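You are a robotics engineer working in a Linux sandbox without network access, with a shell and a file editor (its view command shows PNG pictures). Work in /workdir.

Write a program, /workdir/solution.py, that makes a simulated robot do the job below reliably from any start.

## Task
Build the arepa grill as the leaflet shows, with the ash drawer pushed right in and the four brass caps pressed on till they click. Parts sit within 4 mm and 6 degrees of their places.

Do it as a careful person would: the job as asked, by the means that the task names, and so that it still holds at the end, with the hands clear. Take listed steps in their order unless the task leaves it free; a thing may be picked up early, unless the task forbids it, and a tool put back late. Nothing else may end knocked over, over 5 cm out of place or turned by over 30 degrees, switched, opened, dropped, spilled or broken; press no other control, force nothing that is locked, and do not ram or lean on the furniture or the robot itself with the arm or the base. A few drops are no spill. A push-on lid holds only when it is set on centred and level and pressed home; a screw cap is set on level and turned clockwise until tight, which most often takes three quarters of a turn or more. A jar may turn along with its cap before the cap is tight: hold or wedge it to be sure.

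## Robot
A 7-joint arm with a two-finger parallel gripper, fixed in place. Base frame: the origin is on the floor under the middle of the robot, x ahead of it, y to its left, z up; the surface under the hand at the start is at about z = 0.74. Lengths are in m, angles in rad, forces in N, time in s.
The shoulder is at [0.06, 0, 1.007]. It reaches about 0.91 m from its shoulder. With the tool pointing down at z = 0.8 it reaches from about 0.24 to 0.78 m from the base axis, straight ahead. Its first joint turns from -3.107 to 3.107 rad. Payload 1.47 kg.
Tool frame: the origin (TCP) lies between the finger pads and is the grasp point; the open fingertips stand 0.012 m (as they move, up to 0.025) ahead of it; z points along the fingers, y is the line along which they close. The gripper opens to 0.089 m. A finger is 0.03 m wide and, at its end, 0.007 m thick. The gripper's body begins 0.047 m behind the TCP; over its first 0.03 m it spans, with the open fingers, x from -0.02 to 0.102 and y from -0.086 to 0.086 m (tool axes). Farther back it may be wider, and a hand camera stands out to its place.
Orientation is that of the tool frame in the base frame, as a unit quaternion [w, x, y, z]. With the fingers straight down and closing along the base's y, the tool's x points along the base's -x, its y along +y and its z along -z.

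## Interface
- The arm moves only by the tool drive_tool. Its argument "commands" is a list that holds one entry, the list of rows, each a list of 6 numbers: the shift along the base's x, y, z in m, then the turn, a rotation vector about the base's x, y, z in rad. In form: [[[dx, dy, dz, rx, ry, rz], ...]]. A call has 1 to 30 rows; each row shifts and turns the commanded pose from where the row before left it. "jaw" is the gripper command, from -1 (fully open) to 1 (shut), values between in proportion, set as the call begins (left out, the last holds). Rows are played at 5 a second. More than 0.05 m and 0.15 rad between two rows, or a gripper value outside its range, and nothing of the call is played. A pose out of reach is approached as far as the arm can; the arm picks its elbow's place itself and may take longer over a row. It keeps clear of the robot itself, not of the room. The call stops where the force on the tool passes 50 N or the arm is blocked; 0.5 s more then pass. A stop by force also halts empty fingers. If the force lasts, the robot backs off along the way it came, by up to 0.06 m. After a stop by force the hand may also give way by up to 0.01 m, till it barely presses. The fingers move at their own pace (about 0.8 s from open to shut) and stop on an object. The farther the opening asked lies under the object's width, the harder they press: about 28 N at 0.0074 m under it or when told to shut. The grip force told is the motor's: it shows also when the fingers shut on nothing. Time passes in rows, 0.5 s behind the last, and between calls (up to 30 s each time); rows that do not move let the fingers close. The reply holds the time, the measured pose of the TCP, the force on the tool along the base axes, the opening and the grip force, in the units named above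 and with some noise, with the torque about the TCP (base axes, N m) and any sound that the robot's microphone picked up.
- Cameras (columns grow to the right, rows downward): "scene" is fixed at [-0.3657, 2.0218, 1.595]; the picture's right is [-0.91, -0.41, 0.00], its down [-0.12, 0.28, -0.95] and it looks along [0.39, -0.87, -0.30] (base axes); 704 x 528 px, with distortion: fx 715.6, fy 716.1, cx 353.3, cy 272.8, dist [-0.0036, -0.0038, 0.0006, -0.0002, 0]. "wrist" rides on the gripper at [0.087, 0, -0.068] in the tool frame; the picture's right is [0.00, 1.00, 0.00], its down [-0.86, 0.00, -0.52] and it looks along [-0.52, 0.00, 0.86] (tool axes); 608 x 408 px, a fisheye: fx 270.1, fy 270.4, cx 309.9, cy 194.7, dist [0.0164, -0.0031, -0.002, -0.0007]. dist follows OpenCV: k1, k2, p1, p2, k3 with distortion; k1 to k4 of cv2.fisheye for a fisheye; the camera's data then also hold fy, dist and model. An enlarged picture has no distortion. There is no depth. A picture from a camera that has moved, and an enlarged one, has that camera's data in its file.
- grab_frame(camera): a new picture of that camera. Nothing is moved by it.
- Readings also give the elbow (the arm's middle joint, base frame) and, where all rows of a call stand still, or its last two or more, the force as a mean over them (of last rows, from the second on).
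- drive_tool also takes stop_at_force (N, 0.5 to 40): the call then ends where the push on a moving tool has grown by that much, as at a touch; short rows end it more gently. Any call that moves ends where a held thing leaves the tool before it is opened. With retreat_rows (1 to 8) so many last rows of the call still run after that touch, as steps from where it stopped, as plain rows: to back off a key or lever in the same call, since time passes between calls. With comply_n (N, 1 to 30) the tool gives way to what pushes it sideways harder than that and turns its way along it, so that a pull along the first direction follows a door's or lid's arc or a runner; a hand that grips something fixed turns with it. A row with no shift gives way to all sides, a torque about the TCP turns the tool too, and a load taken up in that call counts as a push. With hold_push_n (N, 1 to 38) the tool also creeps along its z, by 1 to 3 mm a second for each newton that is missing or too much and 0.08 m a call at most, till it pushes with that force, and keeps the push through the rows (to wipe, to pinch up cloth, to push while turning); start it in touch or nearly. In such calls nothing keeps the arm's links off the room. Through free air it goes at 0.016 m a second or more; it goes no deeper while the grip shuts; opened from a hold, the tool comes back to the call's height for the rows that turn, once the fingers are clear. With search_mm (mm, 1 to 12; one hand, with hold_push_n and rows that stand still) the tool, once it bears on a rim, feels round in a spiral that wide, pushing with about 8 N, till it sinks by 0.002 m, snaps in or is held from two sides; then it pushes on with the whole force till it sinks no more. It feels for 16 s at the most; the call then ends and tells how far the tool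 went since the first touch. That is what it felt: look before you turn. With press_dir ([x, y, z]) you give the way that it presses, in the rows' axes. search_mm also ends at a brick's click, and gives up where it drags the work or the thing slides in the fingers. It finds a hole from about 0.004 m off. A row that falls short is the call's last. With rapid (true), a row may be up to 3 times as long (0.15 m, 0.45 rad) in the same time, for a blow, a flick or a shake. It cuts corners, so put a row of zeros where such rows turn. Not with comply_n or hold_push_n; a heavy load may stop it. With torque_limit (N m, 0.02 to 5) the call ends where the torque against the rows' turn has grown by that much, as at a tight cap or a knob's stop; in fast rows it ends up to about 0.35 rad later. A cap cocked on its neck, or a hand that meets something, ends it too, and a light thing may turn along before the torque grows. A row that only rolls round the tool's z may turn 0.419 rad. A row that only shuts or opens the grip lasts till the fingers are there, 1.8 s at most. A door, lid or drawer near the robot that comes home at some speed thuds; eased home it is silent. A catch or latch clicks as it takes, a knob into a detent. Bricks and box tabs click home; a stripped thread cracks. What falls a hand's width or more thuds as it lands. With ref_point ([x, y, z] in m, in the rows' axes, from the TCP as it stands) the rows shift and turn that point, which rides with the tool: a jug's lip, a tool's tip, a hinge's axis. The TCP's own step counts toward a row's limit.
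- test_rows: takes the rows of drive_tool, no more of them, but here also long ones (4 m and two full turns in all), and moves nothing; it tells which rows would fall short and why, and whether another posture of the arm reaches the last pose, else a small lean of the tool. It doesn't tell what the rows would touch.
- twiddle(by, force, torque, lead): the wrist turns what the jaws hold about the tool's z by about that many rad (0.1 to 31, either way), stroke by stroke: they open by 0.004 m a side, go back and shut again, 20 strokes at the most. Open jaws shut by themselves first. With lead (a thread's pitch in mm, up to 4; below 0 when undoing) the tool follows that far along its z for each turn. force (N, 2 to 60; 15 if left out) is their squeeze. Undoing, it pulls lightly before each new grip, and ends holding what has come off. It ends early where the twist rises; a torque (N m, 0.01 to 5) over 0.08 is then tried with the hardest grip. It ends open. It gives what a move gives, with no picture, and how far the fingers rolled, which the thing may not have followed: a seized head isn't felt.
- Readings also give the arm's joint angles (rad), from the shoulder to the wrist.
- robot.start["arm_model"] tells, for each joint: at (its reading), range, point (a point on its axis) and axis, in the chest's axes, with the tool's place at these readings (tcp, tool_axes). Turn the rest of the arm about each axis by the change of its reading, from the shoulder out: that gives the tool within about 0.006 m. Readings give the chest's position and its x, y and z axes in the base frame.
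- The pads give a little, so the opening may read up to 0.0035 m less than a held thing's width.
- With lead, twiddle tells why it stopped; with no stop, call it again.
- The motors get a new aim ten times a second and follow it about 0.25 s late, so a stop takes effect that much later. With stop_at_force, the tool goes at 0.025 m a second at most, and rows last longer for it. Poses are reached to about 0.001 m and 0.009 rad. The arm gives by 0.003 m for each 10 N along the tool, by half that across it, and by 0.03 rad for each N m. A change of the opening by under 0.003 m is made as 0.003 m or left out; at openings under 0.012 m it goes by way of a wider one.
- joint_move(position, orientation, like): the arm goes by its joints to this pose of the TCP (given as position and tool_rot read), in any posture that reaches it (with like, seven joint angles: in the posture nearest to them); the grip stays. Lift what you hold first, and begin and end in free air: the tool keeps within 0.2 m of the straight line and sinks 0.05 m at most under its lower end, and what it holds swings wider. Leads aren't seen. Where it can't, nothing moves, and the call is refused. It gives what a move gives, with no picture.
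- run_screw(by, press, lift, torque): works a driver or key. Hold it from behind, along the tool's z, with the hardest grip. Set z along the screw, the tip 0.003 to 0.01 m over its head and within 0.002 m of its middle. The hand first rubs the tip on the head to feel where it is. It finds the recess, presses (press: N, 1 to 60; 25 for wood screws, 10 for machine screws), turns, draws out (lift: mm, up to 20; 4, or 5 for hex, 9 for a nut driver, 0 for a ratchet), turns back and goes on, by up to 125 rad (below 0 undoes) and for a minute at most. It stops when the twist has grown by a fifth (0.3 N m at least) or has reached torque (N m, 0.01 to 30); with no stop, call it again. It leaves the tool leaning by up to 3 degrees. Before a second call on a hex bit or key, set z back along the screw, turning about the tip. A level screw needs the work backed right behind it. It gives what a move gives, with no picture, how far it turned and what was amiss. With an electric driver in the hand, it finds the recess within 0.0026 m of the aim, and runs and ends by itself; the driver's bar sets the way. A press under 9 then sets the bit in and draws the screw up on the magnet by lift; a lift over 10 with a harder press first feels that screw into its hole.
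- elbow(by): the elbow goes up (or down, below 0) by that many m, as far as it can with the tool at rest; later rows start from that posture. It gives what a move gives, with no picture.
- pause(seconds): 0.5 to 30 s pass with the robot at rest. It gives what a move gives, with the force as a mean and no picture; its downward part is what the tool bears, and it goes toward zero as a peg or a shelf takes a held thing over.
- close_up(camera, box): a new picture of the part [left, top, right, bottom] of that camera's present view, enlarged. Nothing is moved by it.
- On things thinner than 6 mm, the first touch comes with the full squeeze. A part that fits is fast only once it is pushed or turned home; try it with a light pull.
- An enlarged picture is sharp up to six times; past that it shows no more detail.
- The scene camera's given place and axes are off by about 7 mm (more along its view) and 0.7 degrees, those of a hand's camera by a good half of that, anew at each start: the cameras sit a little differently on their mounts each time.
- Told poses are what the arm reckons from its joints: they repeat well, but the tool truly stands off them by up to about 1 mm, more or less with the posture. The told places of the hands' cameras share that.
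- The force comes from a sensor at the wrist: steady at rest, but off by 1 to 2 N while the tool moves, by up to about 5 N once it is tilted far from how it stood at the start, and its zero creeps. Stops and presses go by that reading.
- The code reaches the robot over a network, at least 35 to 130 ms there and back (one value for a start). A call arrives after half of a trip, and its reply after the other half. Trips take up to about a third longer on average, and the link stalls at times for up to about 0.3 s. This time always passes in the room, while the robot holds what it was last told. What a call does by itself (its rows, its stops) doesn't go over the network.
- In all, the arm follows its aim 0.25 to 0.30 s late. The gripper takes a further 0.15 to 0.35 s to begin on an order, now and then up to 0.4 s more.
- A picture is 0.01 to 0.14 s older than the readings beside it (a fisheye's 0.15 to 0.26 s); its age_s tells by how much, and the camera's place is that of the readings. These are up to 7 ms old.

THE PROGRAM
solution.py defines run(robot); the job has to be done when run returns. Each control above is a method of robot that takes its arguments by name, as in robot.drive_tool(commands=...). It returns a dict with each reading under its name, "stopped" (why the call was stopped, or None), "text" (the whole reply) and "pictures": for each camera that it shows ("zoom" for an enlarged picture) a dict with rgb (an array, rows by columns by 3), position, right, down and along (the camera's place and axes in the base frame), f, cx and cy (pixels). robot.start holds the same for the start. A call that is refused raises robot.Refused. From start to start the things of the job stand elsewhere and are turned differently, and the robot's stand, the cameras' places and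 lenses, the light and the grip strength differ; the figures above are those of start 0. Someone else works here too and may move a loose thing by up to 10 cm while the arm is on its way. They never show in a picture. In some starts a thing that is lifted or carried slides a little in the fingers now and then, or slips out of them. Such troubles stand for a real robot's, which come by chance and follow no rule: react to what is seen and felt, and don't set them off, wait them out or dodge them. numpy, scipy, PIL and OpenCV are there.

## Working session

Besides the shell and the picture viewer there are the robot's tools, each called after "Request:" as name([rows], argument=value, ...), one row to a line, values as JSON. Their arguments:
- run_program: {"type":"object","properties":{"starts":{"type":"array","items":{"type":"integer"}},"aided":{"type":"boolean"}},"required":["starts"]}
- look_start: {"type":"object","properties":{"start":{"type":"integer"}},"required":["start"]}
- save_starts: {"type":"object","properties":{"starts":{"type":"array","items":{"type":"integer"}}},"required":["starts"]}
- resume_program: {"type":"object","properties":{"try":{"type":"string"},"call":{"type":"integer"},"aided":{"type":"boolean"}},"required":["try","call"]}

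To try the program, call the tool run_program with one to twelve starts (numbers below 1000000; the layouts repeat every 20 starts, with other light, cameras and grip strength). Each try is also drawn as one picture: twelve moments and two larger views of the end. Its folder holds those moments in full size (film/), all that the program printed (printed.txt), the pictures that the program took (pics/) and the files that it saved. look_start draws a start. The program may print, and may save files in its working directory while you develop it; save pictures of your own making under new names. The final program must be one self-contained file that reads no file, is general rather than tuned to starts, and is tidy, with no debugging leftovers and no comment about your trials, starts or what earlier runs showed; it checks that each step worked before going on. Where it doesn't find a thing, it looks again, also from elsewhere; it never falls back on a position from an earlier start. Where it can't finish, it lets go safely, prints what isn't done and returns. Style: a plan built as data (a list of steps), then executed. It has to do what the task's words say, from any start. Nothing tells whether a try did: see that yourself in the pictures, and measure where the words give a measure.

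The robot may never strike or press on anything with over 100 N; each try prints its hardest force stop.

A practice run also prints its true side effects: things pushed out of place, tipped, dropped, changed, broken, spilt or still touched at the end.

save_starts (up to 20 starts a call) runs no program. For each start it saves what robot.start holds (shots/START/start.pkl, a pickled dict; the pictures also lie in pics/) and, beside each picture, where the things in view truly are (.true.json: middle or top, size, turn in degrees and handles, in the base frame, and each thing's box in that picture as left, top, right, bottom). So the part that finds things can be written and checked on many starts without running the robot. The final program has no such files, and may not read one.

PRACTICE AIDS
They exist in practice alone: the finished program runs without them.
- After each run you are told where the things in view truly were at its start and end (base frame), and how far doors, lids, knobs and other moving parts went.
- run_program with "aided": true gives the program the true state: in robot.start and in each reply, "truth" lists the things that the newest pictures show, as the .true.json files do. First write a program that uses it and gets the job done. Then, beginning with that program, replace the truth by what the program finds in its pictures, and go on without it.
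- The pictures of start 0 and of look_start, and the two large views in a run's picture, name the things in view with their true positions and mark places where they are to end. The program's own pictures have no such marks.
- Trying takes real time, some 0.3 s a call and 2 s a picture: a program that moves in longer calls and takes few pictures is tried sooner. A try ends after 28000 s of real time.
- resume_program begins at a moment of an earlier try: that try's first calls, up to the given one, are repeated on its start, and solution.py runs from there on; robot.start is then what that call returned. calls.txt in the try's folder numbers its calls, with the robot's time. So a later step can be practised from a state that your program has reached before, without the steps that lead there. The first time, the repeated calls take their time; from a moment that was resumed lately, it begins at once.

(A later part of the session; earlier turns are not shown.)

```bash
cd /workdir; cat src/10_geom.py src/20_models.py
```

```text
"""Builds the arepa grill.

The hand camera surveys the bench, and solid models of the kit's parts are fitted to the edges in
its pictures. The steps of the leaflet are listed in PLAN; each is carried out, checked by sight or
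by feel, and tried again where the check fails. Poses are 4 x 4 matrices, lengths are in metres,
except in the parts' models, which are written in millimetres.
"""
import itertools
from collections import namedtuple
from functools import lru_cache

import cv2
import numpy as np
from scipy import ndimage, optimize, sparse
from scipy.sparse import csgraph
from scipy.spatial import ConvexHull
from scipy.spatial.transform import Rotation

MM = 0.001
DEG = np.pi / 180


# ---------------------------------------------------------------------------------------- poses

def shift(x=0.0, y=0.0, z=0.0):
    pose = np.eye(4)
    pose[:3, 3] = x, y, z
    return pose


def turn(x=0.0, y=0.0, z=0.0):
    pose = np.eye(4)
    pose[:3, :3] = cv2.Rodrigues(np.array([x, y, z], float))[0]
    return pose


def twist(six):
    return shift(*six[:3]) @ turn(*six[3:6])


def flat(x, y, z, yaw):
    return shift(x, y, z) @ turn(z=yaw)


def inv(pose):
    return np.linalg.inv(pose)


def apply(pose, points):
    return np.asarray(points, float) @ pose[:3, :3].T + pose[:3, 3]


def wrap(angle, period=2 * np.pi):
    return (angle + period / 2) % period - period / 2


def yaw_of(pose):
    return np.arctan2(pose[1, 0], pose[0, 0])


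def tilt_of(pose):
    return np.arccos(np.clip(pose[2, 2], -1, 1))


def unit(vectors):
    return vectors / np.maximum(np.linalg.norm(vectors, axis=-1, keepdims=True), 1e-12)


def step_between(start, end):
    """The shift and the turn, along the base's axes, that lead from one pose to another."""
    spin = Rotation.from_matrix(end[:3, :3] @ start[:3, :3].T).as_rotvec()
    return np.r_[end[:3, 3] - start[:3, 3], spin]


def stepped(pose, step):
    moved = turn(*step[3:]) @ pose
    moved[:3, 3] = pose[:3, 3] + step[:3]
    return moved


def apart(one, other):
    """The distance and the angle between two poses."""
    step = step_between(one, other)
    return np.linalg.norm(step[:3]), np.linalg.norm(step[3:])


# --------------------------------------------------------------------------------------- solids

def box(x, y, z):
    """The corners of a box; each side is a (from, to) pair or a half width."""
    spans = [(-side, side) if np.isscalar(side) else side for side in (x, y, z)]
    return np.array(list(itertools.product(*spans)), float)


def lathe(*rings, sides=24):
    """The corners of a solid that is round about z; each ring is (radius, height)."""
    angles = np.arange(sides) * 2 * np.pi / sides
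    return np.array([(r * np.cos(a), r * np.sin(a), z) for r, z in rings for a in angles])


def mirrored(solids, axes):
    for axis in axes:
        solids = solids + [s * np.where(np.arange(3) == "xyz".index(axis), -1, 1) for s in solids]
    return solids


class Shape:
    """A union of convex solids, each given by its corners in millimetres. The edges of the fillers are
    too regular or too shiny to go by in a picture; they only hide what lies behind them."""

    def __init__(self, solids, fillers=()):
        self.solids, self.traced = [solid * MM for solid in (*solids, *fillers)], len(solids)
        self.corners = np.vstack(self.solids)
        planes, edges, sides, creases, self.first_plane = [], [], [], [], []
        first_corner = 0
        for number, solid in enumerate(self.solids):
            hull = ConvexHull(solid)
            same = np.abs(hull.equations[:, None] - hull.equations[None]).max(axis=2) < 1e-6
            kept, face = np.unique(same.argmax(axis=1), return_inverse=True)
            for i, k in itertools.product(range(len(face)), range(3)):
                j = hull.neighbors[i, k]
                if i < j and face[i] != face[j] and number < self.traced:
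                    edges.append(first_corner + np.delete(hull.simplices[i], k))
                    sides.append((len(planes) + face[i], len(planes) + face[j]))
                    creases.append(hull.equations[i, :3] @ hull.equations[j, :3] < 0.9)
            self.first_plane.append(len(planes))
            planes.extend(hull.equations[kept])
            first_corner += len(solid)
        self.planes, self.edges, self.sides, self.creases = map(np.array, (planes, edges, sides, creases))
        self.middle = (self.corners.min(axis=0) + self.corners.max(axis=0)) / 2
        self.radius = np.linalg.norm(self.corners - self.middle, axis=1).max()

    def beside(self, points, margin):
        """Which points lie within a margin of the shape's bounding box."""
        return (np.abs(points - self.middle) < np.ptp(self.corners, axis=0) / 2 + margin).all(axis=1)

    def distance(self, points):
        """About how far each point lies outside the shape; below zero inside it."""
        heights = points @ self.planes[:, :3].T + self.planes[:, 3]
        return np.maximum.reduceat(heights, self.first_plane, axis=1).min(axis=1)

    @lru_cache(maxsize=64)
    def skin(self, spacing):
        """Points spread over the shape's surface."""
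        points = []
        for solid in self.solids:
            for a, b, c in solid[ConvexHull(solid).simplices]:
                n = int(max(np.linalg.norm([b - a, c - b, a - c], axis=1)) / spacing) + 1
                points += [(i * a + j * b + (n - i - j) * c) / n for i in range(n + 1) for j in range(n + 1 - i)]
        points = np.array(points)
        return points[np.unique(np.floor(points / spacing), axis=0, return_index=True)[1]]

    def cast(self, eye, rays):
        """How far each unit ray from the eye runs to the shape, and the normal that it meets."""
        depth, normal = np.full(len(rays), np.inf), np.zeros((len(rays), 3))
        near = np.flatnonzero(np.linalg.norm(np.cross(rays, self.middle - eye), axis=1) < self.radius)
        if len(near):
            slope = rays[near] @ self.planes[:, :3].T
            slope[np.abs(slope) < 1e-12] = 1e-12
            run = -(self.planes[:, :3] @ eye + self.planes[:, 3]) / slope
            inward = np.where(slope < 0, run, -np.inf)
            enter = np.maximum.reduceat(inward, self.first_plane, axis=1)
            leave = np.minimum.reduceat(np.where(slope > 0, run, np.inf), self.first_plane, axis=1)
            depth[near] = np.where((enter < leave) & (enter > 0), enter, np.inf).min(axis=1)
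            normal[near] = self.planes[(inward == depth[near, None]).argmax(axis=1), :3]
        return depth, normal

    def edge_samples(self, eye, spacing):
        """Places along the outlines and creases that face the eye: edge numbers and fractions."""
        facing = (self.planes[:, :3] @ eye + self.planes[:, 3] > 0)[self.sides]
        chosen = np.flatnonzero((facing[:, 0] != facing[:, 1]) | (facing.all(axis=1) & self.creases))
        ends = self.corners[self.edges[chosen]]
        counts = np.round(np.linalg.norm(ends[:, 1] - ends[:, 0], axis=1) / spacing + 0.25).astype(int)
        fractions = [(np.arange(n) + 0.5) / max(n, 1) for n in counts]
        return np.repeat(chosen, counts), np.concatenate(fractions)

# ------------------------------------------------------------------- the kit, in millimetres

SOCKET_X, SOCKET_Y, SOCKET_TOP, PLATE_TOP, STOP_Y, RAIL_X = 105, 70, 34, 12, 65.5, 79.4
TENON, POST_TOP, PEG_TOP = 20, 115, 123
PANEL_TOP, NOTCH_FLOOR, LEDGE_TOP = 94, 84, 32
NOTCHES, CRADLES = [30 * k - 75 for k in range(6)], [28 * k - 70 for k in range(6)]
KNOB_Y, DRAWER_FRONT, DRAWER_BACK, DRAWER_RIM = -68, -45, 79, 16.9
CAP_TOP = 18
RACK_SOCKETS, POST_ROW, RACK_SLOTS = -124, (-81, -27, 27, 81), (-27.5, 26, 79.5, 129.5)


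def base_solids():
    wall = np.vstack([box(11, (7, 11), (PLATE_TOP, 32.5)), box(11, (8.4, 11), (32.5, SOCKET_TOP))])
    socket = [apply(flat(SOCKET_X, SOCKET_Y, 0, k * 90 * DEG), wall) for k in range(4)]
    rail = np.vstack([box((RAIL_X - 3.6, RAIL_X + 3.6), (-70, 62), (PLATE_TOP, 20)), box((82, 83), (-87, -70), (PLATE_TOP, 20))])
    stop = box(60, (STOP_Y - 2.5, STOP_Y + 2.5), (PLATE_TOP, 22))
    return [box(124.8, 89.7, (8, PLATE_TOP)), stop, *mirrored([rail], "x"), *mirrored(socket, "xy")]


def post_solids():
    rib = np.vstack([box((2, 11), (2, 11), (TENON, 110)), box((4.2, 11), (4.2, 11), (110, POST_TOP))])
    peg = lathe((4, POST_TOP), (4, PEG_TOP - 1), (3, PEG_TOP), sides=16)
    return [*mirrored([rib], "xy"), box(4, 4, (TENON, POST_TOP)), box(6.7, 6.7, (0, TENON)), peg]


def sheet_solid(half_length, top):
    return np.vstack([box(half_length - 3, 1.5, (0, 3)), box(half_length, 1.5, (3, top))])


def side_solids():
    feet = np.r_[-99.5, np.add.outer(NOTCHES, [-5.5, 5.5]).ravel(), 99.5].reshape(-1, 2)
    tops = np.r_[-99.5, np.add.outer(NOTCHES, [-7.2, 7.2]).ravel(), 99.5].reshape(-1, 2)
    teeth = [np.vstack([box(tuple(foot), 1.5, (NOTCH_FLOOR, 91.5)), box(tuple(top), 1.5, (91.5, PANEL_TOP))])
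             for foot, top in zip(feet, tops)]
    return [sheet_solid(99.5, NOTCH_FLOOR), *teeth]


def drawer_solids():
    length, wall = (DRAWER_FRONT, DRAWER_BACK), (3, DRAWER_RIM)
    walls = [box(74.8, (DRAWER_FRONT + 0.2, DRAWER_FRONT + 2.8), wall), box(74.8, (DRAWER_BACK - 2.8, DRAWER_BACK - 0.2), wall),
             *mirrored([box((72.2, 74.8), (DRAWER_FRONT + 0.2, DRAWER_BACK - 0.2), wall)], "x")]
    knob = np.vstack([box(15 - x, 11 - y, 8.7 - z) for x, y, z in ((0, 3, 3), (3, 0, 3), (3, 3, 0), (1.2, 1.2, 1.2))])
    return [*walls, box(75, length, (0, 3)), knob + (0, KNOB_Y, 10.3), box(4, (-58, DRAWER_FRONT), (7, 13))]


def grate_solids():
    frame = [*mirrored([box((99, 101.8), 56, (0, 20.5))], "x"), *mirrored([box(101.8, (53, 56), (0, 20.5))], "y")]
    return [*frame, box(5.8, 53, (37.5, 43)), *mirrored([box(5.8, (50, 53), (0, 40))], "y")]


def bar_solids():
    rod = lathe((4.2, -79.9), (5.03, -79.1), (5.03, 79.1), (4.2, 79.9))
    collar = lathe((5, 73.3), (7.5, 75.4), (7.5, 77.2), sides=16)
    return [solid[:, [0, 2, 1]] for solid in (rod, *mirrored([collar], "z"))]


def holder_solids():
    spans = np.r_[-84, np.add.outer(CRADLES, [-5.8, 5.8]).ravel(), 84].reshape(-1, 2)
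    return [box(87.5, 67.5, (0, 10)), *mirrored([box(tuple(span), (39.8, 49.6), (10, 26)) for span in spans], "y")]


def rack_fittings():
    sockets = [apply(flat(RACK_SOCKETS, y, 0, k * 90 * DEG), box(14, (8.3, 14), (10, 32.5))) for y in POST_ROW for k in range(4)]
    slots = [block + (x, 5.5, 0) for x, middle in zip(RACK_SLOTS, (45.5, 45.5, 70.5, 70.5))
             for block in mirrored([box((2, 8.5), (middle - 11, middle + 11), (10, 27))], "xy")]
    return sockets + slots


def cap_solids():
    dome = [(19.33 * np.sin(a), 19.33 * np.cos(a) - 1.33) for a in np.linspace(46.4, 6, 4) * DEG]
    return [lathe((14, 0), *dome, sides=20)]


SHAPES = {
    "base": Shape(base_solids()),
    "post": Shape(post_solids()),
    "side panel": Shape(side_solids()),
    "end panel": Shape([sheet_solid(64.5, PANEL_TOP), box(40, 9.3, (LEDGE_TOP - 3, LEDGE_TOP))]),
    "drawer": Shape(drawer_solids()),
    "grate": Shape(grate_solids(), [box((14 * k - 3.1, 14 * k + 3.1), 56, (0, 2.5)) for k in range(-6, 7)]),
    "bar": Shape(bar_solids()),
    "cap": Shape(cap_solids()),
    "rack": Shape([box(154, 115, (0, 10))], rack_fittings()),
    "holder": Shape(holder_solids()),
}


def part_pose(x, y, z, yaw=0):
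    return flat(x * MM, y * MM, z * MM, yaw * DEG)


# Where the parts stand in the rack and lie in the bar holder when the kit is unpacked.
PACKED = {
    "rack": [*(("post", part_pose(RACK_SOCKETS, y, 12)) for y in POST_ROW),
             *((name, part_pose(x, 6, 10, 90)) for name, x in zip(["end panel"] * 2 + ["side panel"] * 2, RACK_SLOTS))],
    "holder": [("bar", part_pose(x, 0, 25)) for x in CRADLES],
}

# The turns, in degrees, after which a thing has about the same outline.
LOOKALIKES = {"base": [0, 180], "rack": [0, 180], "holder": [0, 90]}

FINGER_REACH = ([0, 8, 31, 45, 67, 89], [24.5, 25, 25, 23.5, 19.5, 12])


def fingertip(opening):
    """How far the fingertips stand ahead of the TCP."""
    return np.interp(opening / MM, *FINGER_REACH) * MM


@lru_cache(maxsize=None)
def finger_shape(opening):
    """The fingers and the front of the gripper's body, in the tool's axes."""
    inner, tip = opening / MM / 2 - 0.3, fingertip(opening) / MM + 0.5
    pad = box(15.5, (inner, inner + 7.6), (tip - 42, tip))
    back = box(9.5, (inner + 6, inner + 14), (tip - 50, tip - 13))
    links = np.vstack([box(16, (inner + 4, inner + 19), (tip - 54, tip - 42)), box(17, (10, 54 + 0.7 * inner), (-55, -44))])
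    return Shape(mirrored([pad, back, links], "y") + [box(21, 55, (-77, -47))])


@lru_cache(maxsize=None)
def hand_points(opening):
    """Points on the surface of the hand, and how much room each one needs, in the tool's axes."""
    rear = Shape([np.vstack([box(21, 55, (-77, -47)), lathe((40, -135))]), lathe((46, -230), (40, -135)),
                  box((-58, -36), 17, (-122, -80)), box((72, 106), 15, (-94, -56))])
    points = np.vstack([finger_shape(opening).skin(4 * MM), rear.skin(8 * MM)])
    return points, np.interp(points[:, 2], [-45 * MM, -15 * MM], [5 * MM, 0])


def loaded_shape(name, load):
    """A thing's shape, with the (name, pose) parts that it carries."""
    solids, fillers = [], []
    for part, pose in [(name, np.eye(4)), *load]:
        traced = 0 if part == "bar" != name else SHAPES[part].traced
        placed = [apply(pose, solid) / MM for solid in SHAPES[part].solids]
        solids, fillers = solids + placed[:traced], fillers + placed[traced:]
    return Shape(solids, fillers)
```

```bash
cd /workdir; cat src/30_vision.py src/35_bench.py
```

```text
# ------------------------------------------------------------------------------------- pictures

class View:
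    """One picture, with its lens, its told place, and the (shape, pose) pairs of the hand in it."""

    def __init__(self, picture, hand_shapes, mount_error):
        self.rgb = np.asarray(picture["rgb"])
        self.focal = np.array([picture["f"], picture.get("fy", picture["f"])])
        self.centre = np.array([picture["cx"], picture["cy"]])
        self.fisheye = np.array(picture["dist"]) if picture.get("model") == "fisheye" else None
        self.told = shift(*picture["position"])
        axes = np.column_stack([picture["right"], picture["down"], picture["along"]])
        self.told[:3, :3] = Rotation.from_matrix(axes).as_matrix()
        self.pose = self.told @ mount_error
        self.hand = hand_shapes
        smooth = cv2.GaussianBlur(self.rgb.astype(np.float32), (0, 0), 0.7)
        self.slopes = [cv2.Sobel(smooth, -1, *order, scale=1 / 8) for order in ((1, 0), (0, 1))]

    def lens(self, points):
        """The pixels of points that are given in the camera's axes."""
        if self.fisheye is None:
            return points[..., :2] / np.maximum(points[..., 2:], 1e-4) * self.focal + self.centre
        across = np.maximum(np.hypot(points[..., 0], points[..., 1]), 1e-12)
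        angle = np.arctan2(across, points[..., 2])
        bent = angle * np.polyval(np.r_[self.fisheye[::-1], 1], np.minimum(angle, 1.4) ** 2)
        return points[..., :2] * (bent / across)[..., None] * self.focal + self.centre

    def project(self, points):
        return self.lens(apply(inv(self.pose), points))

    def shows(self, pixels, margin=4):
        size = np.array(self.rgb.shape[1::-1])
        inside = ((pixels > margin) & (pixels < size - 1 - margin)).all(axis=-1)
        if self.fisheye is not None:
            inside &= np.linalg.norm(pixels - self.centre, axis=-1) < 0.47 * size[0]
        return inside

    def first_hits(self, rays, things):
        """Depth and normal where rays from the camera meet the hand or the (shape, pose) things."""
        depth, normal = np.full(len(rays), np.inf), np.zeros((len(rays), 3))
        for shape, pose in [*things, *self.hand]:
            far, facing = shape.cast(apply(inv(pose), self.pose[:3, 3]), rays @ pose[:3, :3])
            nearer = far < depth
            depth[nearer], normal[nearer] = far[nearer], facing[nearer] @ pose[:3, :3].T
        return depth, normal


def sample(image, pixels):
    """The image's values at an array of pixel places."""
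    grid = pixels.reshape(len(pixels), -1, 2).astype(np.float32)
    values = cv2.remap(image, grid, None, cv2.INTER_LINEAR, borderMode=cv2.BORDER_REPLICATE)
    return values.reshape(pixels.shape[:-1] + image.shape[2:])


class Trace:
    """The edges of a posed shape that a view should show, and the picture's edges beside them."""

    PITCH = 9

    def __init__(self, view, shape, pose, others):
        self.view = view
        eye = view.pose[:3, 3]
        pixel = np.linalg.norm(apply(pose, shape.middle) - eye) / view.focal[0]
        edge, fraction = shape.edge_samples(apply(inv(pose), eye), self.PITCH * pixel)
        ends = shape.corners[shape.edges[edge]]
        along = unit(ends[:, 1] - ends[:, 0]) @ pose[:3, :3].T
        local = ends[:, 0] + (ends[:, 1] - ends[:, 0]) * fraction[:, None]
        points = apply(pose, local)
        pixels = view.project(points)
        aside = np.cross(along, unit(points - eye))
        kept = np.flatnonzero(view.shows(pixels) & (np.linalg.norm(aside, axis=1) > 0.25))
        sight = points[kept] - eye
        distance = np.linalg.norm(sight, axis=1)
        (left, left_face), (right, right_face) = (
            view.first_hits(unit(sight + side * unit(aside[kept])), [(shape, pose), *others])
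            for side in (-0.02 * MM, 0.02 * MM))
        unhidden = np.minimum(left, right) > distance - 0.5 * MM
        stands_out = np.maximum(left, right) > distance + 0.7 * MM
        kept = kept[unhidden & (stands_out | ((left_face * right_face).sum(axis=1) < 0.9))]
        self.edge, self.fraction = edge[kept], fraction[kept]
        self.local, self.pixels = local[kept], pixels[kept]
        self.tangent = unit(view.project(points[kept] + 0.1 * MM * along[kept]) - self.pixels)
        self.normal = self.tangent[:, ::-1] * [1, -1]

    def offsets(self, camera_from_shape):
        """How far each sample moves across its edge, in pixels, with the shape posed otherwise."""
        return ((self.view.lens(apply(camera_from_shape, self.local)) - self.pixels) * self.normal).sum(axis=1)

    def scan(self, reach):
        """For each sample and each offset up to reach: how surely, and just where, an edge runs."""
        across = np.arange(-reach, reach + 1)
        grid = (self.pixels[:, None, None] + across[:, None, None] * self.normal[:, None, None]
                + np.linspace(-4.5, 4.5, 7)[:, None] * self.tangent[:, None, None])
        slope_x, slope_y = (sample(slope, grid) for slope in self.view.slopes)
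        cos, sin = self.normal.T.astype(np.float32)[:, :, None, None, None]
        power = ((cos * slope_x + sin * slope_y).mean(axis=2) ** 2).sum(axis=2)
        clutter = ((cos * slope_y - sin * slope_x) ** 2).mean(axis=2).sum(axis=2)
        clutter = ndimage.uniform_filter1d(clutter, 3, axis=1)
        size = np.sqrt(power)
        before, after = np.roll(size, 1, axis=1), np.roll(size, -1, axis=1)
        peak = (size > before) & (size >= after)
        peak[:, [0, -1]] = False
        sure = peak * power / (power + 2 * clutter + 0.3)
        sure *= size / (ndimage.maximum_filter1d(size, 7, axis=1) + 1e-6)
        place = across + peak * 0.5 * (after - before) / np.maximum(2 * size - before - after, 1e-6)
        return sure ** 2, place


Fit = namedtuple("Fit", "pose support samples")


def best_apart(tries, merit, rates, gap, count=20):
    """The best tries, without those that differ from a better one by less than gap pixels."""
    tries = tries[np.argsort(-merit)[:600]]
    places = tries @ np.linalg.qr(rates, mode="r").T / np.sqrt(len(rates))
    left, chosen = np.ones(len(tries), bool), []
    while left.any() and len(chosen) < count:
        chosen.append(left.argmax())
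        left &= np.linalg.norm(places - places[chosen[-1]], axis=1) > gap
    return tries[chosen]


def align(traces, placings, spread, search=True):
    """Finds the numbers that lay the traces on the pictures' edges.

    placings(numbers) gives each trace's shape in its camera's axes, and spread tells how far each
    number is expected to be off zero. Returns the numbers and, for each sample, how well an edge
    bears it out.
    """
    free = np.flatnonzero(spread)
    basis = np.diag(spread)[free]

    def offsets(scaled):
        return np.concatenate([t.offsets(p) for t, p in zip(traces, placings(scaled @ basis))])

    rates = np.column_stack([offsets(0.01 * row) / 0.01 for row in np.eye(len(free))])
    swing = np.percentile(np.linalg.norm(rates, axis=1), 90)
    reach = int(np.clip(2.2 * swing + 4, 6, 70)) if search else 5
    sure, place = (np.vstack(part) for part in zip(*(t.scan(reach) for t in traces)))
    rows = np.arange(len(sure))
    best = np.zeros(len(free))
    if search:
        rng = np.random.default_rng(0)
        few = rows[::len(rows) // 500 + 1]
        seeds, width = best[None], 1.0
        while True:
            blur = max(1.0, width * swing / (9 if len(free) <= 3 else 5))
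            bell = -np.arange(-3 * int(blur), 3 * int(blur) + 1) ** 2 / (2 * blur ** 2)
            field = np.exp(ndimage.grey_dilation(np.log(sure[few] + 1e-6), structure=bell[None]))
            field[:, [0, -1]] = 0
            tries = np.vstack([seeds, rng.choice(seeds, 2000) + width * rng.standard_normal((2000, len(free)))])
            columns = np.clip(np.rint(tries @ rates[few].T).astype(int) + reach, 0, 2 * reach)
            merit = field[np.arange(len(few)), columns].mean(axis=1) * np.exp(-0.01 * (tries ** 2).sum(axis=1))
            seeds = best_apart(tries, merit, rates, blur)
            if width * swing < 1.5:
                break
            width *= 0.45
        best = seeds[0]
    for blur in (1.5, 1.2, 1.0, 0.8, 0.7, 0.7):
        miss = place - offsets(best)[:, None]
        pull = sure * np.exp(-miss ** 2 / (2 * blur ** 2))
        nearest = pull.argmax(axis=1)
        weight = pull[rows, nearest]
        stiffness = (rates.T * weight) @ rates + np.eye(len(free))
        best = best + np.linalg.solve(stiffness, rates.T @ (weight * miss[rows, nearest]) - best)
    borne = (sure * (np.abs(place - offsets(best)[:, None]) < 1.5)).max(axis=1)
    return best @ basis, np.minimum(borne / 0.4, 1)


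def fit(shape, pose, views, spread, others=(), pivot=None, search=True):
    """Moves a shape, from the given pose, onto its edges in the views.

    spread gives the expected shifts and turns along the axes of pivot, a frame within the shape.
    """
    pivot = np.eye(4) if pivot is None else pivot
    borne = np.zeros(0)
    for scale in (1.0, 0.25, 0.0) if search else (0.0,):
        traces = [t for t in (Trace(view, shape, pose, others) for view in views) if len(t.local)]
        if sum(len(t.local) for t in traces) < 8:
            return Fit(pose, 0.0, 0)

        def moved(numbers):
            return pose @ pivot @ twist(numbers) @ inv(pivot)

        numbers, borne = align(traces, lambda n: [inv(t.view.pose) @ moved(n) for t in traces],
                               np.asarray(spread) * (scale or 0.25), search=scale > 0)
        pose = moved(numbers)
    return Fit(pose, borne.mean(), len(borne))


def fit_mount(views, shape, pose):
    """How the camera truly sits on the hand, from views of one flat-lying thing from several sides.

    Returns the mount's error, the thing's pose, and how well the poorest view bears them out.
    """
    spread = np.r_[4 * MM, 4 * MM, 5 * MM, np.full(3, 0.4 * DEG), 8 * MM, 8 * MM, 1.5 * DEG]
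    loose = np.r_[12 * MM, 12 * MM, 5 * MM, 0.4 * DEG, 0.4 * DEG, 2 * DEG]
    marks = [view.project(apply(fit(shape, pose, [view], loose).pose, shape.corners)) for view in views]
    error = np.eye(4)

    def corrected(numbers):
        return error @ twist(numbers), pose @ flat(*numbers[6:8], 0, numbers[8])

    def placings(numbers):
        mount, place = corrected(numbers)
        return [inv(view.told @ mount) @ place for view in views]

    def misses(scaled):
        pixels = [view.lens(apply(placing, shape.corners)) for view, placing in zip(views, placings(scaled * spread))]
        return np.r_[0.3 * scaled, np.ravel(pixels) - np.ravel(marks)]

    error, pose = corrected(optimize.least_squares(misses, np.zeros(9), loss="soft_l1").x * spread)
    for _ in range(2):
        for view in views:
            view.pose = view.told @ error
        traces = [Trace(view, shape, pose, ()) for view in views]
        numbers, borne = align(traces, placings, 0.2 * spread)
        error, pose = corrected(numbers)
    shares = np.split(borne, np.cumsum([len(trace.local) for trace in traces])[:-1])
    return error, pose, min(share.mean() for share in shares)

# ------------------------------------------------------------------------- the bench from above

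CELL = 2.5 * MM
GRID_X, GRID_Y = np.arange(0.15, 1.1, CELL), np.arange(-0.85, 0.85, CELL)
GRID = np.stack(np.meshgrid(GRID_X, GRID_Y, indexing="ij"), axis=-1)


def cell_of(points):
    cells = np.rint((np.asarray(points)[..., :2] - GRID[0, 0]) / CELL).astype(int)
    return np.clip(cells, 0, np.array(GRID.shape[:2]) - 1)


def values_at(grid, points):
    return grid[tuple(np.moveaxis(cell_of(points), -1, 0))]


def disc(radius):
    cells = int(round(radius / CELL))
    return (np.hypot(*np.mgrid[-cells:cells + 1, -cells:cells + 1]) <= cells + 0.3).astype(np.uint8)


def grown(mask, radius):
    return cv2.dilate(mask.astype(np.uint8), disc(radius)) > 0


def shrunk(mask, radius):
    return ~grown(~mask, radius)


def filled(size, cells):
    """A mask of the convex hull of some cells."""
    hull = cv2.convexHull(np.ascontiguousarray(cells[:, ::-1], np.int32))
    return cv2.fillConvexPoly(np.zeros(size, np.uint8), hull, 1) > 0


def footprint(shape, pose):
    return np.any([filled(GRID.shape[:2], cell_of(apply(pose, solid))) for solid in shape.solids], axis=0)


def hidden_by(view, things):
    """The pixels of a view that the (shape, pose) things cover."""
    mask = np.zeros(view.rgb.shape[:2], bool)
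    for shape, pose in things:
        for solid in shape.solids:
            points = np.vstack([solid] + [(solid + corner) / 2 for corner in solid[:16]])
            pixels = np.clip(view.project(apply(pose, points)), -2000, 2000)
            mask |= filled(mask.shape, np.rint(pixels[:, ::-1]))
    return mask


def distance_from(mask):
    """How far each cell lies from the mask; below zero within it."""
    if not mask.any():
        return np.ones(mask.shape)
    return CELL * (ndimage.distance_transform_edt(~mask) - ndimage.distance_transform_edt(mask))


def tint(colours, one, other):
    return np.log((colours[..., one] + 6) / (colours[..., other] + 6))


def top_view(view, height, hiders=()):
    """A view's colours on a level plane, and how near it was to each cell (zero where it didn't see)."""
    points = np.dstack([GRID, np.full(GRID.shape[:2], height)])
    pixels = view.project(points)
    hidden = ndimage.maximum_filter(hidden_by(view, [*view.hand, *hiders]), 9)
    seen = view.shows(pixels) & (sample(hidden.astype(np.float32), pixels) == 0)
    colours = sample(cv2.GaussianBlur(view.rgb.astype(np.float32), (0, 0), 0.8), pixels)
    return colours, seen / np.linalg.norm(points - view.pose[:3, 3], axis=2)


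def darkened(colours, painted):
    """Where it is much darker than the paint round about."""
    light, weight = np.log(colours[..., 1] + 6), painted
    for _ in range(3):
        total, count = (cv2.GaussianBlur(part.astype(np.float32), (0, 0), 24) for part in (light * weight, weight))
        usual = total / (count + 1e-6)
        weight = painted & (light > usual - 0.15)
    return cv2.GaussianBlur(light - usual, (0, 0), 1.5) < -0.33


class Bench:
    """What some views show of the bench: its painted top, and the things that lie on it."""

    PLANE = 12 * MM

    def __init__(self, views, height):
        self.views, self.height = views, height
        colours, nearness = map(np.array, zip(*(top_view(view, height + self.PLANE) for view in views)))
        nearest = nearness.argmax(axis=0)[None]
        self.colours = np.take_along_axis(colours, nearest[..., None], axis=0)[0]
        self.seen = nearness.max(axis=0) > 0
        near = nearness.max(axis=0) > np.percentile(nearness.max(axis=0)[self.seen], 50)
        self.paint = np.percentile(tint(self.colours, 0, 1)[near], 20)
        painted = (nearness > 0) & (tint(colours, 0, 1) < 0.42 * self.paint)
        bare = np.array([mask & ~darkened(image, mask) for image, mask in zip(colours, painted)])
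        self.covered = self.seen & ~np.take_along_axis(bare, nearest, axis=0)[0]

    def top_and_clutter(self, things):
        """The cells of the bench's top, and those where something other than the given things stands."""
        seen = bare = np.zeros_like(self.seen)
        for view in self.views:
            colours, nearness = top_view(view, self.height, things)
            seen, bare = seen | (nearness > 0), bare | (nearness > 0) & (tint(colours, 0, 1) < 0.4 * self.paint)
        patches, count = ndimage.label(shrunk(grown(bare, 5 * MM), 20 * MM))
        sizes = np.bincount(patches.ravel())
        top = grown(filled(bare.shape, np.argwhere((patches > 0) & (sizes[patches] > 0.05 * sizes[1:].max()))), 15 * MM)
        return top, grown(shrunk(seen & ~bare & shrunk(top, 10 * MM), 12 * MM), 12 * MM)

    def candidates(self, name, taken, count):
        """The likeliest poses of a large part that lies flat, going by its outline alone."""
        covered = (self.covered & ~taken).astype(np.float32)[::2, ::2]
        bare = (self.seen & ~self.covered).astype(np.float32)[::2, ::2]
        yaws, scores = np.arange(0, 360 if name == "drawer" else 180, 5) * DEG, []
        for yaw in yaws:
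            inside = np.any([filled((91, 91), np.rint(apply(turn(z=yaw), solid)[:, :2] / (2 * CELL)) + 45)
                             for solid in SHAPES[name].solids], axis=0)
            whole = ndimage.binary_closing(inside, iterations=2)
            rim = ndimage.binary_dilation(whole, iterations=4) & ~ndimage.binary_dilation(whole)
            border = whole & ~ndimage.binary_erosion(whole, iterations=4)
            inner = inside / inside.sum() + border / border.sum()
            scores.append(cv2.filter2D(covered, -1, inner / 2) + cv2.filter2D(bare, -1, rim / rim.sum()))
        scores = np.array(scores)
        peaks = np.argwhere((scores == ndimage.maximum_filter(scores, (7, 9, 9), mode="wrap")) & (scores > 1.15))
        peaks = peaks[np.argsort(-scores[tuple(peaks.T)])[:count]]
        return [(flat(*GRID[2 * i, 2 * j], self.height, yaws[k]), scores[k, i, j] / 2) for k, i, j in peaks]

    def find(self, name, shape, others=()):
        """The likely poses of a large part, the surest first; the others are (shape, pose) pairs that are
        known already."""
        taken = np.any([np.zeros_like(self.seen)] + [footprint(*other) for other in others], axis=0)
        found = []
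        for (start, outline), angle in itertools.product(self.candidates(name, taken, 4), LOOKALIKES.get(name, [0])):
            views = sorted(self.views, key=lambda view: apart(view.pose, start)[0])[:2]
            pose, support, _ = fit(shape, start @ turn(z=angle * DEG), views, [7 * MM, 7 * MM, 0, 0, 0, 3 * DEG])
            found.append((support * outline, pose))
        return [pose for merit, pose in sorted(found, key=lambda pair: -pair[0]) if merit > 0.22]

    def caps(self, others):
        """The poses of the brass caps that lie about clear of the other things, the surest first."""
        taken = grown(np.any([footprint(*other) for other in others], axis=0), 5 * MM)
        brass = (tint(self.colours, 1, 2) > 0.45) & (np.abs(tint(self.colours, 0, 1) - 0.1) < 0.4)
        inside = disc(12 * MM)
        ring = disc(27 * MM) - np.pad(disc(20 * MM), 3)
        score = (cv2.filter2D((brass & self.seen & ~taken).astype(np.float32), -1, inside / inside.sum())
                 - cv2.filter2D((self.covered & ~taken).astype(np.float32), -1, ring / ring.sum()))
        score = ndimage.gaussian_filter(score, 1)
        peaks = np.argwhere((score == ndimage.maximum_filter(score, 11)) & (score > 0.25))
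        return [shift(*GRID[i, j], self.height) for i, j in peaks[np.argsort(-score[tuple(peaks.T)])]
                if np.linalg.norm(GRID[i, j] - SHOULDER[:2]) < 0.85]
```

```bash
cd /workdir; cat src/40_arm.py; cat src/45_scene.py
```

```text
# ------------------------------------------------------------------------------------------ arm

FULL_OPENING = 0.0888
SHOULDER = np.array([0.06, 0.0, 1.007])
CAMERA_SLANT = 31 * DEG
STILL = np.zeros(6)


class Trouble(Exception):
    """A step did not go as it should."""


def hand(point, yaw, lean=0.0):
    """A tool pose, fingers down. The camera is on the side that yaw points to; lean swings the
    fingers toward that side."""
    return flat(*point, yaw) @ turn(x=np.pi) @ turn(y=lean)


def heading(tool):
    """The yaw of a tool pose."""
    return np.arctan2(tool[0, 1], -tool[1, 1])


def bearing(pose):
    """The direction from the shoulder to a pose, seen from above."""
    return np.arctan2(pose[1, 3], pose[0, 3] - SHOULDER[0])


def wrist_roll(tool):
    """About how far the last joint is turned in this pose."""
    return wrap(bearing(tool @ shift(z=-0.2)) - heading(tool))


def stretch(tool):
    """How far the wrist is from the shoulder in this pose."""
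    axis = tool[:3, 2]
    out = tool[:3, 3] - 0.247 * axis - SHOULDER
    return np.hypot(np.linalg.norm(np.cross(out, axis)) - 0.076, out @ axis)


def within_reach(tool):
    return 0.14 < stretch(tool) < 0.638 and abs(wrist_roll(tool)) < 163 * DEG


def pulled_in(tool):
    """The pose, shifted level toward the arm's base, or away from it, as far as the reach demands."""
    for _ in range(100):
        if 0.16 < stretch(tool) < 0.638:
            break
        tool = shift(*np.sign(0.4 - stretch(tool)) * 4 * MM * unit(tool[:2, 3] - SHOULDER[:2])) @ tool
    return tool


class Arm:
    """The robot's controls in terms of poses."""

    def __init__(self, robot):
        self.robot, self.sounds = robot, ""
        self.read(robot.start)
        self.aim = self.pose
        self.mount_error = np.eye(4)
        self.wide = View(robot.start["pictures"]["wrist"], [], self.mount_error)
        self.mount = inv(self.pose) @ self.wide.told

    def read(self, reply):
        self.pose = shift(*reply["position"])
        self.pose[:3, :3] = Rotation.from_quat(np.roll(reply["tool_rot"], -1)).as_matrix()
        self.opening = reply["grip_width"]
        self.force, self.torque = np.array(reply.get("mean force", reply["wrist_force"])), reply["wrist_torque"]
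        self.twisted, self.roll = abs(reply["joint angles"][2]) > 1.3, reply["joint angles"][-1]
        self.elbow, self.stopped, self.text = np.array(reply["elbow"]), reply["stopped"], reply["text"]
        self.sounds += reply.get("heard", "")

    def drive(self, rows, **options):
        """Plays the rows; tells whether all of them were played."""
        for first in range(0, len(rows), 30):
            some = rows[first:first + 30]
            self.read(self.robot.drive_tool(commands=[[list(map(float, row)) for row in some]], **options))
            if self.stopped or "out of reach" in self.text:
                self.aim = self.pose
                if self.stopped:
                    return False
                raise Trouble("a pose is out of reach")
            for row in some:
                self.aim = stepped(self.aim, row)
        return True

    def rows_through(self, goals, pace):
        """Rows that lead through the poses, each leg eased in and out, within the wrist's roll."""
        rows, start, roll = [], self.aim, self.roll
        for goal in goals:
            swing = wrap(heading(goal) - heading(start))
            roll += wrap(wrist_roll(goal) - wrist_roll(start) + swing) - swing
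            if abs(roll) > 185 * DEG:
                swing, roll = swing + np.sign(roll) * 2 * np.pi, wrap(roll)
            rest = step_between(start, stepped(goal, np.r_[0, 0, 0, 0, 0, -swing]))
            count = int(max(np.linalg.norm(rest[:3]) / 0.048, (abs(swing) + np.linalg.norm(rest[3:])) / 0.145) / pace) + 1
            shares = np.r_[0.5, np.ones(count - 1), 0.5] if count > 1 else np.ones(1)
            last = start
            for done in np.cumsum(shares) / shares.sum():
                here = stepped(stepped(start, rest * done), np.r_[0, 0, 0, 0, 0, swing * done])
                rows.append(step_between(last, here))
                last = here
            start = goal
        return rows

    def move(self, *goals, pace=1.0, opening=None):
        """Goes through free air and comes to rest."""
        options = {} if opening is None else {"jaw": 1 - 2 * opening / FULL_OPENING}
        if not self.drive(self.rows_through(goals, pace) + [STILL, STILL], **options):
            raise Trouble("the arm was stopped on its way")
        self.aim = self.pose

    def settle(self, goal):
        """Goes through free air to a pose near by, and corrects what is left over."""
        for _ in range(3):
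            distance, angle = apart(self.pose, goal)
            if distance < 0.6 * MM and angle < 0.5 * DEG:
                break
            self.move(goal, pace=0.5)

    def feel(self, goal, force, stride=5 * MM, **options):
        """Goes straight and slowly toward a pose till the push has grown by force; tells whether
        it got there."""
        step = step_between(self.aim, goal)
        count = int(max(np.linalg.norm(step[:3]) / stride, np.linalg.norm(step[3:]) / 0.05)) + 1
        return self.drive([step / count] * count, stop_at_force=force, **options)

    def grip(self, opening):
        self.drive([STILL], jaw=1 - 2 * opening / FULL_OPENING)

    def lift_elbow(self):
        """Brings the elbow back to the top, if it has swung out sideways."""
        out = turn(z=bearing(self.pose @ shift(z=-0.25)))
        if abs((self.elbow - SHOULDER) @ out[:3, 1]) > 0.1:
            self.read(self.robot.elbow(by=0.3))
            self.aim = self.pose

    def unfold(self, goal):
        """Goes to a pose with the elbow straight up, whatever the posture was."""
        like = [float(bearing(goal)), 0, 0, 1.5, 0, 1.5, float(wrist_roll(goal))]
        orientation = np.roll(Rotation.from_matrix(goal[:3, :3]).as_quat(), 1)
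        self.read(self.robot.joint_move(position=goal[:3, 3].tolist(), orientation=orientation.tolist(), like=like))
        self.aim = self.pose

    def view(self, picture):
        return View(picture, [(finger_shape(round(self.opening, 3)), self.pose)], self.mount_error)

    def look(self):
        """The hand camera's whole picture."""
        self.wide = self.view(self.robot.grab_frame(camera="wrist")["pictures"]["wrist"])
        self.mount = inv(self.pose) @ self.wide.told
        return self.wide

    def look_at(self, points, margin=8):
        """An enlarged picture that holds the points."""
        size = np.array(self.wide.rgb.shape[1::-1])
        pixels = self.wide.lens(apply(inv(self.pose @ self.mount @ self.mount_error), points))
        pixels = np.clip(pixels, self.wide.centre - 190, self.wide.centre + 190)
        middle = (pixels.min(axis=0) + pixels.max(axis=0)) / 2
        half = np.maximum(np.ptp(pixels, axis=0) / 2 + margin, 45)
        frame = np.r_[np.maximum(middle - half, 0), np.minimum(middle + half, size)]
        return self.view(self.robot.close_up(camera="wrist", box=[int(v) for v in frame])["pictures"]["zoom"])

# ------------------------------------------------------------------------------- what is known

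class Thing:
    """A part or a fixture. Its pose is kept relative to what carries it, if anything does."""

    def __init__(self, name, pose, carrier=None):
        self.name, self.shape, self.carrier = name, SHAPES[name], carrier
        self.pose = pose

    @property
    def pose(self):
        return self.local if self.carrier is None else self.carrier.pose @ self.local

    @pose.setter
    def pose(self, pose):
        self.local = pose if self.carrier is None else inv(self.carrier.pose) @ pose

    def hand_over(self, carrier):
        pose, self.carrier = self.pose, carrier
        self.pose = pose

    def corners(self):
        return apply(self.pose, self.shape.corners)


class Scene:
    """The things of the job, the bench's top, and the clutter that has to be left alone."""

    def __init__(self, height):
        self.height, self.things = height, []
        self.to_edge = self.to_clutter = np.ones(GRID.shape[:2])

    def named(self, *names):
        return [thing for thing in self.things if thing.name in names]

    def group(self, thing):
        """A thing and all that it carries."""
        return [other for other in self.things if thing in (other, other.carrier)]

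    def group_shape(self, thing):
        return loaded_shape(thing.name, [(other.name, other.local) for other in self.things if other.carrier is thing])

    def solids(self, without=()):
        return [(thing.shape, thing.pose) for thing in self.things if thing not in without]

    def cover(self, things):
        return np.any([np.zeros(GRID.shape[:2], bool)] + [footprint(t.shape, t.pose) for t in things], axis=0)

    def clutter_heights(self):
        return np.clip(0.08 - 2 * self.to_clutter, 0.08, 0.22)

    def skyline(self, without):
        """How high above the bench things stand in and round each cell."""
        heights = np.where(self.to_clutter < 0, self.clutter_heights(), 0).astype(np.float32)
        for shape, pose in self.solids(without):
            for solid in (apply(pose, solid) for solid in shape.solids):
                under = filled(heights.shape, cell_of(solid))
                heights[under] = np.maximum(heights[under], solid[:, 2].max() - self.height)
        return cv2.dilate(heights, disc(20 * MM))

    def room(self, tool, opening, solids):
        """How much room the hand has to spare among the solids, the clutter and the bench."""
        points, needed = hand_points(round(opening, 3))
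        points = apply(tool, points)
        above = points[:, 2] - self.height
        aside, over = values_at(self.to_clutter, points) - 10 * MM, above - values_at(self.clutter_heights(), points)
        gaps = np.minimum(above, np.maximum(aside, over))
        for shape, pose in solids:
            local = apply(inv(pose), points)
            near = np.flatnonzero(shape.beside(local, 20 * MM))
            gaps[near] = np.minimum(gaps[near], shape.distance(local[near]))
        return (gaps - needed).min()


# ---------------------------------------------------------------------------------------- grips

# pose: the tool's pose in the part. entry: the same as the fingers go in and out.
Grip = namedtuple("Grip", "cost pose entry width opening")


def grips(point, yaws, width, opening, leans=(0,), cost=0.0):
    """Grips with the fingertips at a point of a part; millimetres and degrees."""
    poses = [(lean, hand(np.array(point) * MM, yaw * DEG, lean * DEG) @ shift(z=-fingertip(width * MM)))
             for yaw in yaws for lean in leans]
    return [Grip(cost + abs(lean) / 30, pose, pose, width * MM, opening * MM) for lean, pose in poses]


def face_grips():
    """Grips on the faces of a panel. Those that lean along the panel reach a little farther."""
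    return [grip for yaw, (lean, depth) in itertools.product((0, 180), ((0, 32), (25, 24), (45, 15)))
            for grip in grips((25 * np.sin(lean * DEG) * np.cos(yaw * DEG), 0, PANEL_TOP - depth), [yaw], 3, 26, [lean])]


def tooth_grips():
    """Grips on the middle tooth of a side panel. They can lean across the panel, and so reach farthest."""
    return [grip for lean in (15, 25, 35)
            for grip in grips((0, 0, NOTCH_FLOOR + 1 + 1.5 * np.tan(lean * DEG)), (90, 270), 19, 23, [lean], 1.5)]


def wall_grips():
    """Grips on the drawer's walls; they do to carry it, but not to slide it in."""
    walls = [((0, DRAWER_BACK - 1.3), 0, 1.0), ((0, DRAWER_FRONT + 1.3), 0, 1.0), ((73.5, 14), 90, 0.8), ((-73.5, 14), 90, 0.8)]
    found = []
    for (middle, along, length), side, lean, offset in itertools.product(walls, (0, 180), (0, 20, 35, 48), (0, 20, 42)):
        yaw = (along + side) * DEG
        x, y = np.array(middle) + (12 - offset * length) * np.array([np.cos(yaw), np.sin(yaw)])
        found += grips((x, y, 4.5 + 15 * np.sin(lean * DEG)), [along + side], 2.6, 26, [lean], 0.5 + offset / 25)
    return found


def rib_grips(sense):
    """Grips on the ribs of the base. A pinch does to slide it (sense 0) but not to turn it; for that the
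    fingers stay apart, and bear on the rib from either side like a spanner."""
    found = []
    for middle, along, width in (((0, STOP_Y), 0, 5), ((RAIL_X, 0), 90, 7.2), ((-RAIL_X, 0), 90, 7.2)):
        for yaw, offset in itertools.product((along, along + 180), [0] if sense else range(-40, 41, 20)):
            point = apply(flat(*middle, PLATE_TOP + 2, along * DEG), [offset, 0, 0])
            if sense:
                bearing_on, loose = grips(point, (yaw + 62 * sense, yaw + 48 * sense), 70, 70)
                found.append(bearing_on._replace(entry=loose.pose))
            else:
                found += grips(point, [yaw], width, 26)
    return found


# grips: those with which the part can be put in its place. turns: the yaws that leave it looking the
# same. mouth: how far above its seat it meets the grill. play: how far above its seat it may be let
# go. lift: how far it is drawn out of its packing.
Kind = namedtuple("Kind", "grips turns mouth play lift")
QUARTERS, HALVES, TWELFTHS = range(0, 360, 90), (0, 180), range(0, 360, 30)
KINDS = {
    "post": Kind(grips((0, 0, 78), QUARTERS, 22, 42), QUARTERS, 20 * MM, 9 * MM, 25 * MM),
    "side panel": Kind(face_grips() + tooth_grips(), HALVES, 95 * MM, 12 * MM, 25 * MM),
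    "end panel": Kind(face_grips(), HALVES, 95 * MM, 12 * MM, 25 * MM),
    "drawer": Kind(grips((0, KNOB_Y - 5, 7.5), [-90], 30, 50, (-18,)), [0], 10 * MM, 25 * MM, 10 * MM),
    "grate": Kind(grips((0, 0, 22), (90, 270), 11.4, 40, (0, 20)), HALVES, 67 * MM, 12 * MM, 10 * MM),
    "bar": Kind(grips((0, 0, -4.5), (90, 270), 9.8, 18, (0, 18)), HALVES, 10 * MM, 5.5 * MM, 15 * MM),
    "cap": Kind(grips((0, 0, 3), TWELFTHS, 28, 48), TWELFTHS, 8 * MM, 6.5 * MM, 10 * MM),
}
CARRYING_GRIPS = {name: kind.grips for name, kind in KINDS.items()} | {"drawer": KINDS["drawer"].grips + wall_grips()}
BACK_OFF = shift(z=-58 * MM)


def usable(scene, grip, tool, solids, rise):
    """Whether the hand can come to a pose, work there, and rise from it."""
    return (all(within_reach(pose) for pose in (tool, tool @ BACK_OFF, shift(z=rise) @ tool))
            and scene.room(tool, grip.opening, solids) > 0)


def choose_grip(scene, part, choices, goals, start=None):
    """The best grip that serves where the part is and at one of the goals, with that goal; or None."""
    kind, others = KINDS[part.name], scene.solids(without=[part])
    start = part.pose if start is None else start
    pairs = [(grip.cost + 0.3 * abs(wrist_roll(start @ grip.pose)) + 0.3 * abs(wrist_roll(goal @ grip.pose)), i, j)
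             for i, grip in enumerate(choices) if within_reach(start @ grip.pose) for j, goal in enumerate(goals)]
    ruled_out = set()
    for _, i, j in sorted(pairs):
        grip, goal = choices[i], goals[j]
        if i in ruled_out or not usable(scene, grip, start @ grip.pose, [*others, (part.shape, start)], kind.lift):
            ruled_out.add(i)
        elif usable(scene, grip, goal @ grip.pose, [*others, (part.shape, goal)], kind.mouth + 20 * MM):
            return grip, goal
    return None


# ------------------------------------------------------------------------- room on the bench

COARSE = GRID[::2, ::2]


def lattice(x, y, spacing=12):
    """Points that fill a rectangle, given as for box()."""
    (x0, y0, _), (x1, y1, _) = box(x, y, 0)[[0, -1]]
    xs, ys = (np.linspace(a, b, int((b - a) / spacing) + 2) for a, b in ((x0, x1), (y0, y1)))
    return MM * np.array([(x, y, 0) for x in xs for y in ys])


def least_under(field, points, yaws):
    """For each yaw and each coarse cell: the field's least value under the points, laid there."""
    field, result = field[::2, ::2].astype(np.float32), []
    for yaw in yaws:
        cells = np.rint(apply(turn(z=yaw), points)[:, :2] / (2 * CELL)).astype(int)
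        kernel = np.zeros([2 * np.abs(cells).max() + 1] * 2, np.uint8)
        kernel[tuple((cells + len(kernel) // 2).T)] = 1
        result.append(cv2.erode(field, kernel))
    return np.array(result)


def free_spots(scene, part, kept_free):
    """Poses in which a part can lie on the bench with room round it, the nearest first."""
    others = [thing for thing in scene.things if thing is not part]
    field = np.minimum.reduce([distance_from(scene.cover(others)), distance_from(kept_free) + 15 * MM,
                               scene.to_clutter - 15 * MM, scene.to_edge + 10 * MM])
    low, high = part.shape.corners.min(axis=0) / MM, part.shape.corners.max(axis=0) / MM
    yaws = yaw_of(part.pose) + (np.zeros(1) if part.name == "cap" else np.array(TWELFTHS) * DEG)
    room = least_under(field, lattice((low[0], high[0]), (low[1], high[1])), yaws)[:, ::4, ::4]
    places = COARSE[::4, ::4]
    out = np.linalg.norm(places - SHOULDER[:2], axis=2)
    cost = (np.linalg.norm(places - part.pose[:2, 3], axis=2) + 0.05 * np.abs(wrap(yaws - yaws[0]))[:, None, None]
            + 10 * np.maximum(45 * MM - room, 0) + 3 * np.maximum(out - 0.58, 0))
    spots = np.argwhere((room > 10 * MM) & (out > 0.28) & (out < 0.78))
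    return [flat(*places[i, j], scene.height, yaws[k]) for k, i, j in spots[np.argsort(cost[tuple(spots.T)])]]


BASE_AREA = lattice(125, 90)
LANE_AREA = lattice(78, (-245, -90))
DRAWER_SEAT = part_pose(0, STOP_Y - 2.5 - DRAWER_BACK, PLATE_TOP)
DRAWER_RUN = 145 * MM


def workable(base, spare=0):
    """Whether the arm reaches all of the grill, and can slide the drawer in, with the base so posed."""
    knob = base @ DRAWER_SEAT @ KINDS["drawer"].grips[0].pose
    entry = base @ shift(y=-DRAWER_RUN, z=0.06) @ DRAWER_SEAT @ KINDS["drawer"].grips[0].pose
    corners = apply(base, box(SOCKET_X, SOCKET_Y, (240, 240))[::2] * MM)
    return (max(abs(wrist_roll(knob)), abs(wrist_roll(entry))) < (160 - 10 * spare) * DEG
            and 0.17 + 0.02 * spare < stretch(entry) < 0.6
            and all(stretch(hand(corner, 0)) < 0.62 - 0.02 * spare for corner in corners))


SENSES = (None, 0, 1, -1)


def shortest_ways(allowed, toll, start):
    """The cost of the way from start to each allowed (yaw, x, y) cell, and the node before each node.

    Each cell has a node for each of the SENSES: let go, being slid, being turned left, or right."""
    count = len(toll)
    nodes, cells = np.full(allowed.shape, -1, np.int32), np.arange(count, dtype=np.int32)
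    nodes[allowed] = cells
    ends = np.tile(cells[:, None], (len(SENSES), 1, 10))
    lengths = np.full(ends.shape, 0.1)
    for layer, sense in list(enumerate(SENSES))[1:]:
        ends[0, :, layer] += layer * count
        for link, move in enumerate(itertools.product([sense], (-1, 0, 1), (-1, 0, 1))):
            end = np.roll(nodes, np.negative(move), axis=(0, 1, 2))[allowed]
            end = np.where(end < 0, cells, end)
            ends[layer, :, link] = layer * count + end
            lengths[layer, :, link] = np.linalg.norm(np.multiply(move, (8, 5, 5))) * MM * toll[end]
    graph = sparse.csr_matrix((lengths.ravel(), ends.ravel(), np.arange(0, ends.size + 1, 10, dtype=np.int32)))
    way, before = csgraph.dijkstra(graph, indices=nodes[start], return_predecessors=True)
    return way[:count], before


def base_route(scene):
    """The legs, each a sense and a list of poses, by which the base is brought to where it can be built
    up with the drawer's lane free.

    The route keeps off what is fixed. Caps and the grate are gone round where that is cheap."""
    base = scene.named("base")[0]
    about = [thing for thing in scene.things if thing not in scene.group(base)]
    yaws = yaw_of(base.pose) + np.arange(0, 360, 5) * DEG
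    fixed = scene.cover([thing for thing in about if thing.name not in ("cap", "grate")])
    fixed = np.minimum(distance_from(fixed), scene.to_clutter - 10 * MM)
    grate = distance_from(scene.cover([thing for thing in about if thing.name == "grate"]))
    room, inland = least_under(fixed, BASE_AREA, yaws), scene.to_edge[::2, ::2]
    start = (0, *np.rint((base.pose[:2, 3] - COARSE[0, 0]) / (2 * CELL)).astype(int))
    allowed = ((room > min(room[start], 3 * MM) - 3 * MM) & (inland > min(0.09, inland[start[1:]] - 5 * MM))
               & (np.linalg.norm(COARSE - base.pose[:2, 3], axis=2) < 0.22))
    k, i, j = np.nonzero(allowed)
    places, angles = COARSE[i, j] - COARSE[start[1:]] + base.pose[:2, 3], yaws[k]

    def lack(field, area, wanted):
        return np.clip(1 - least_under(field, area, yaws)[allowed] / wanted, 0, 1) ** 2

    def caps_near(area, wanted):
        count = 0
        for cap in (thing for thing in about if thing.name == "cap"):
            local = ((cap.pose[:2, 3] - places) @ [1, 1j]) * np.exp(-1j * angles)
            local = np.column_stack([local.real, local.imag])
            gap = np.linalg.norm(local - np.clip(local, area[0, :2], area[-1, :2]), axis=1)
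            count = count + np.clip((wanted - gap) / (12 * MM) + 1, 0, 1)
        return count

    toll = (1 + 25 * np.clip(1 - room[allowed] / 0.02, 0, 1.5) ** 2 + 6 * caps_near(BASE_AREA, 0.022)
            + 8 * lack(grate, BASE_AREA, 0.02))
    way, before = shortest_ways(allowed, toll, start)
    unfit = (6 * lack(fixed, BASE_AREA, 0.025) + 12 * lack(fixed, LANE_AREA, 0.025)
             + 8 * lack(scene.to_clutter, BASE_AREA, 0.04) + 6 * lack(scene.to_edge, BASE_AREA, 0.015)
             + 0.5 * (caps_near(BASE_AREA, 0.056) + caps_near(LANE_AREA, 0.022))
             + lack(grate, BASE_AREA, 0.02) + lack(grate, LANE_AREA, 0.02) + 0.5 * (way > 0))
    goals = np.flatnonzero((np.abs(wrap(angles + 90 * DEG)) < 70 * DEG) & np.isfinite(way))
    for node in goals[np.argsort((way + unfit)[goals])]:
        if workable(flat(*places[node], scene.height, angles[node]), spare=way[node] > 0):
            path, legs = [node], []
            while before[path[0]] >= 0:
                path.insert(0, before[path[0]])
            for sense, leg in itertools.groupby(path, lambda node: SENSES[node // len(way)]):
                cells = np.array(list(leg)) % len(way)
                steps = np.pad(np.column_stack([places[cells], np.unwrap(angles[cells])]), ((2, 2), (0, 0)), mode="edge")
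                steps = ndimage.gaussian_filter1d(steps, 1.2, axis=0)
                legs.append((sense, [flat(x, y, scene.height, yaw) for x, y, yaw in steps]))
            return legs[1::2]
    raise Trouble("there is no room to build the grill")


def working_area(route):
    """The cells that the base sweeps along some poses, and those that the hand needs round the last."""
    def area(pose, points):
        return filled(GRID.shape[:2], cell_of(apply(pose, points)))

    swept = grown(np.any([area(pose, BASE_AREA) for pose in route], axis=0) | area(route[-1], LANE_AREA), 12 * MM)
    return swept, grown(area(route[-1], BASE_AREA), 40 * MM)
```

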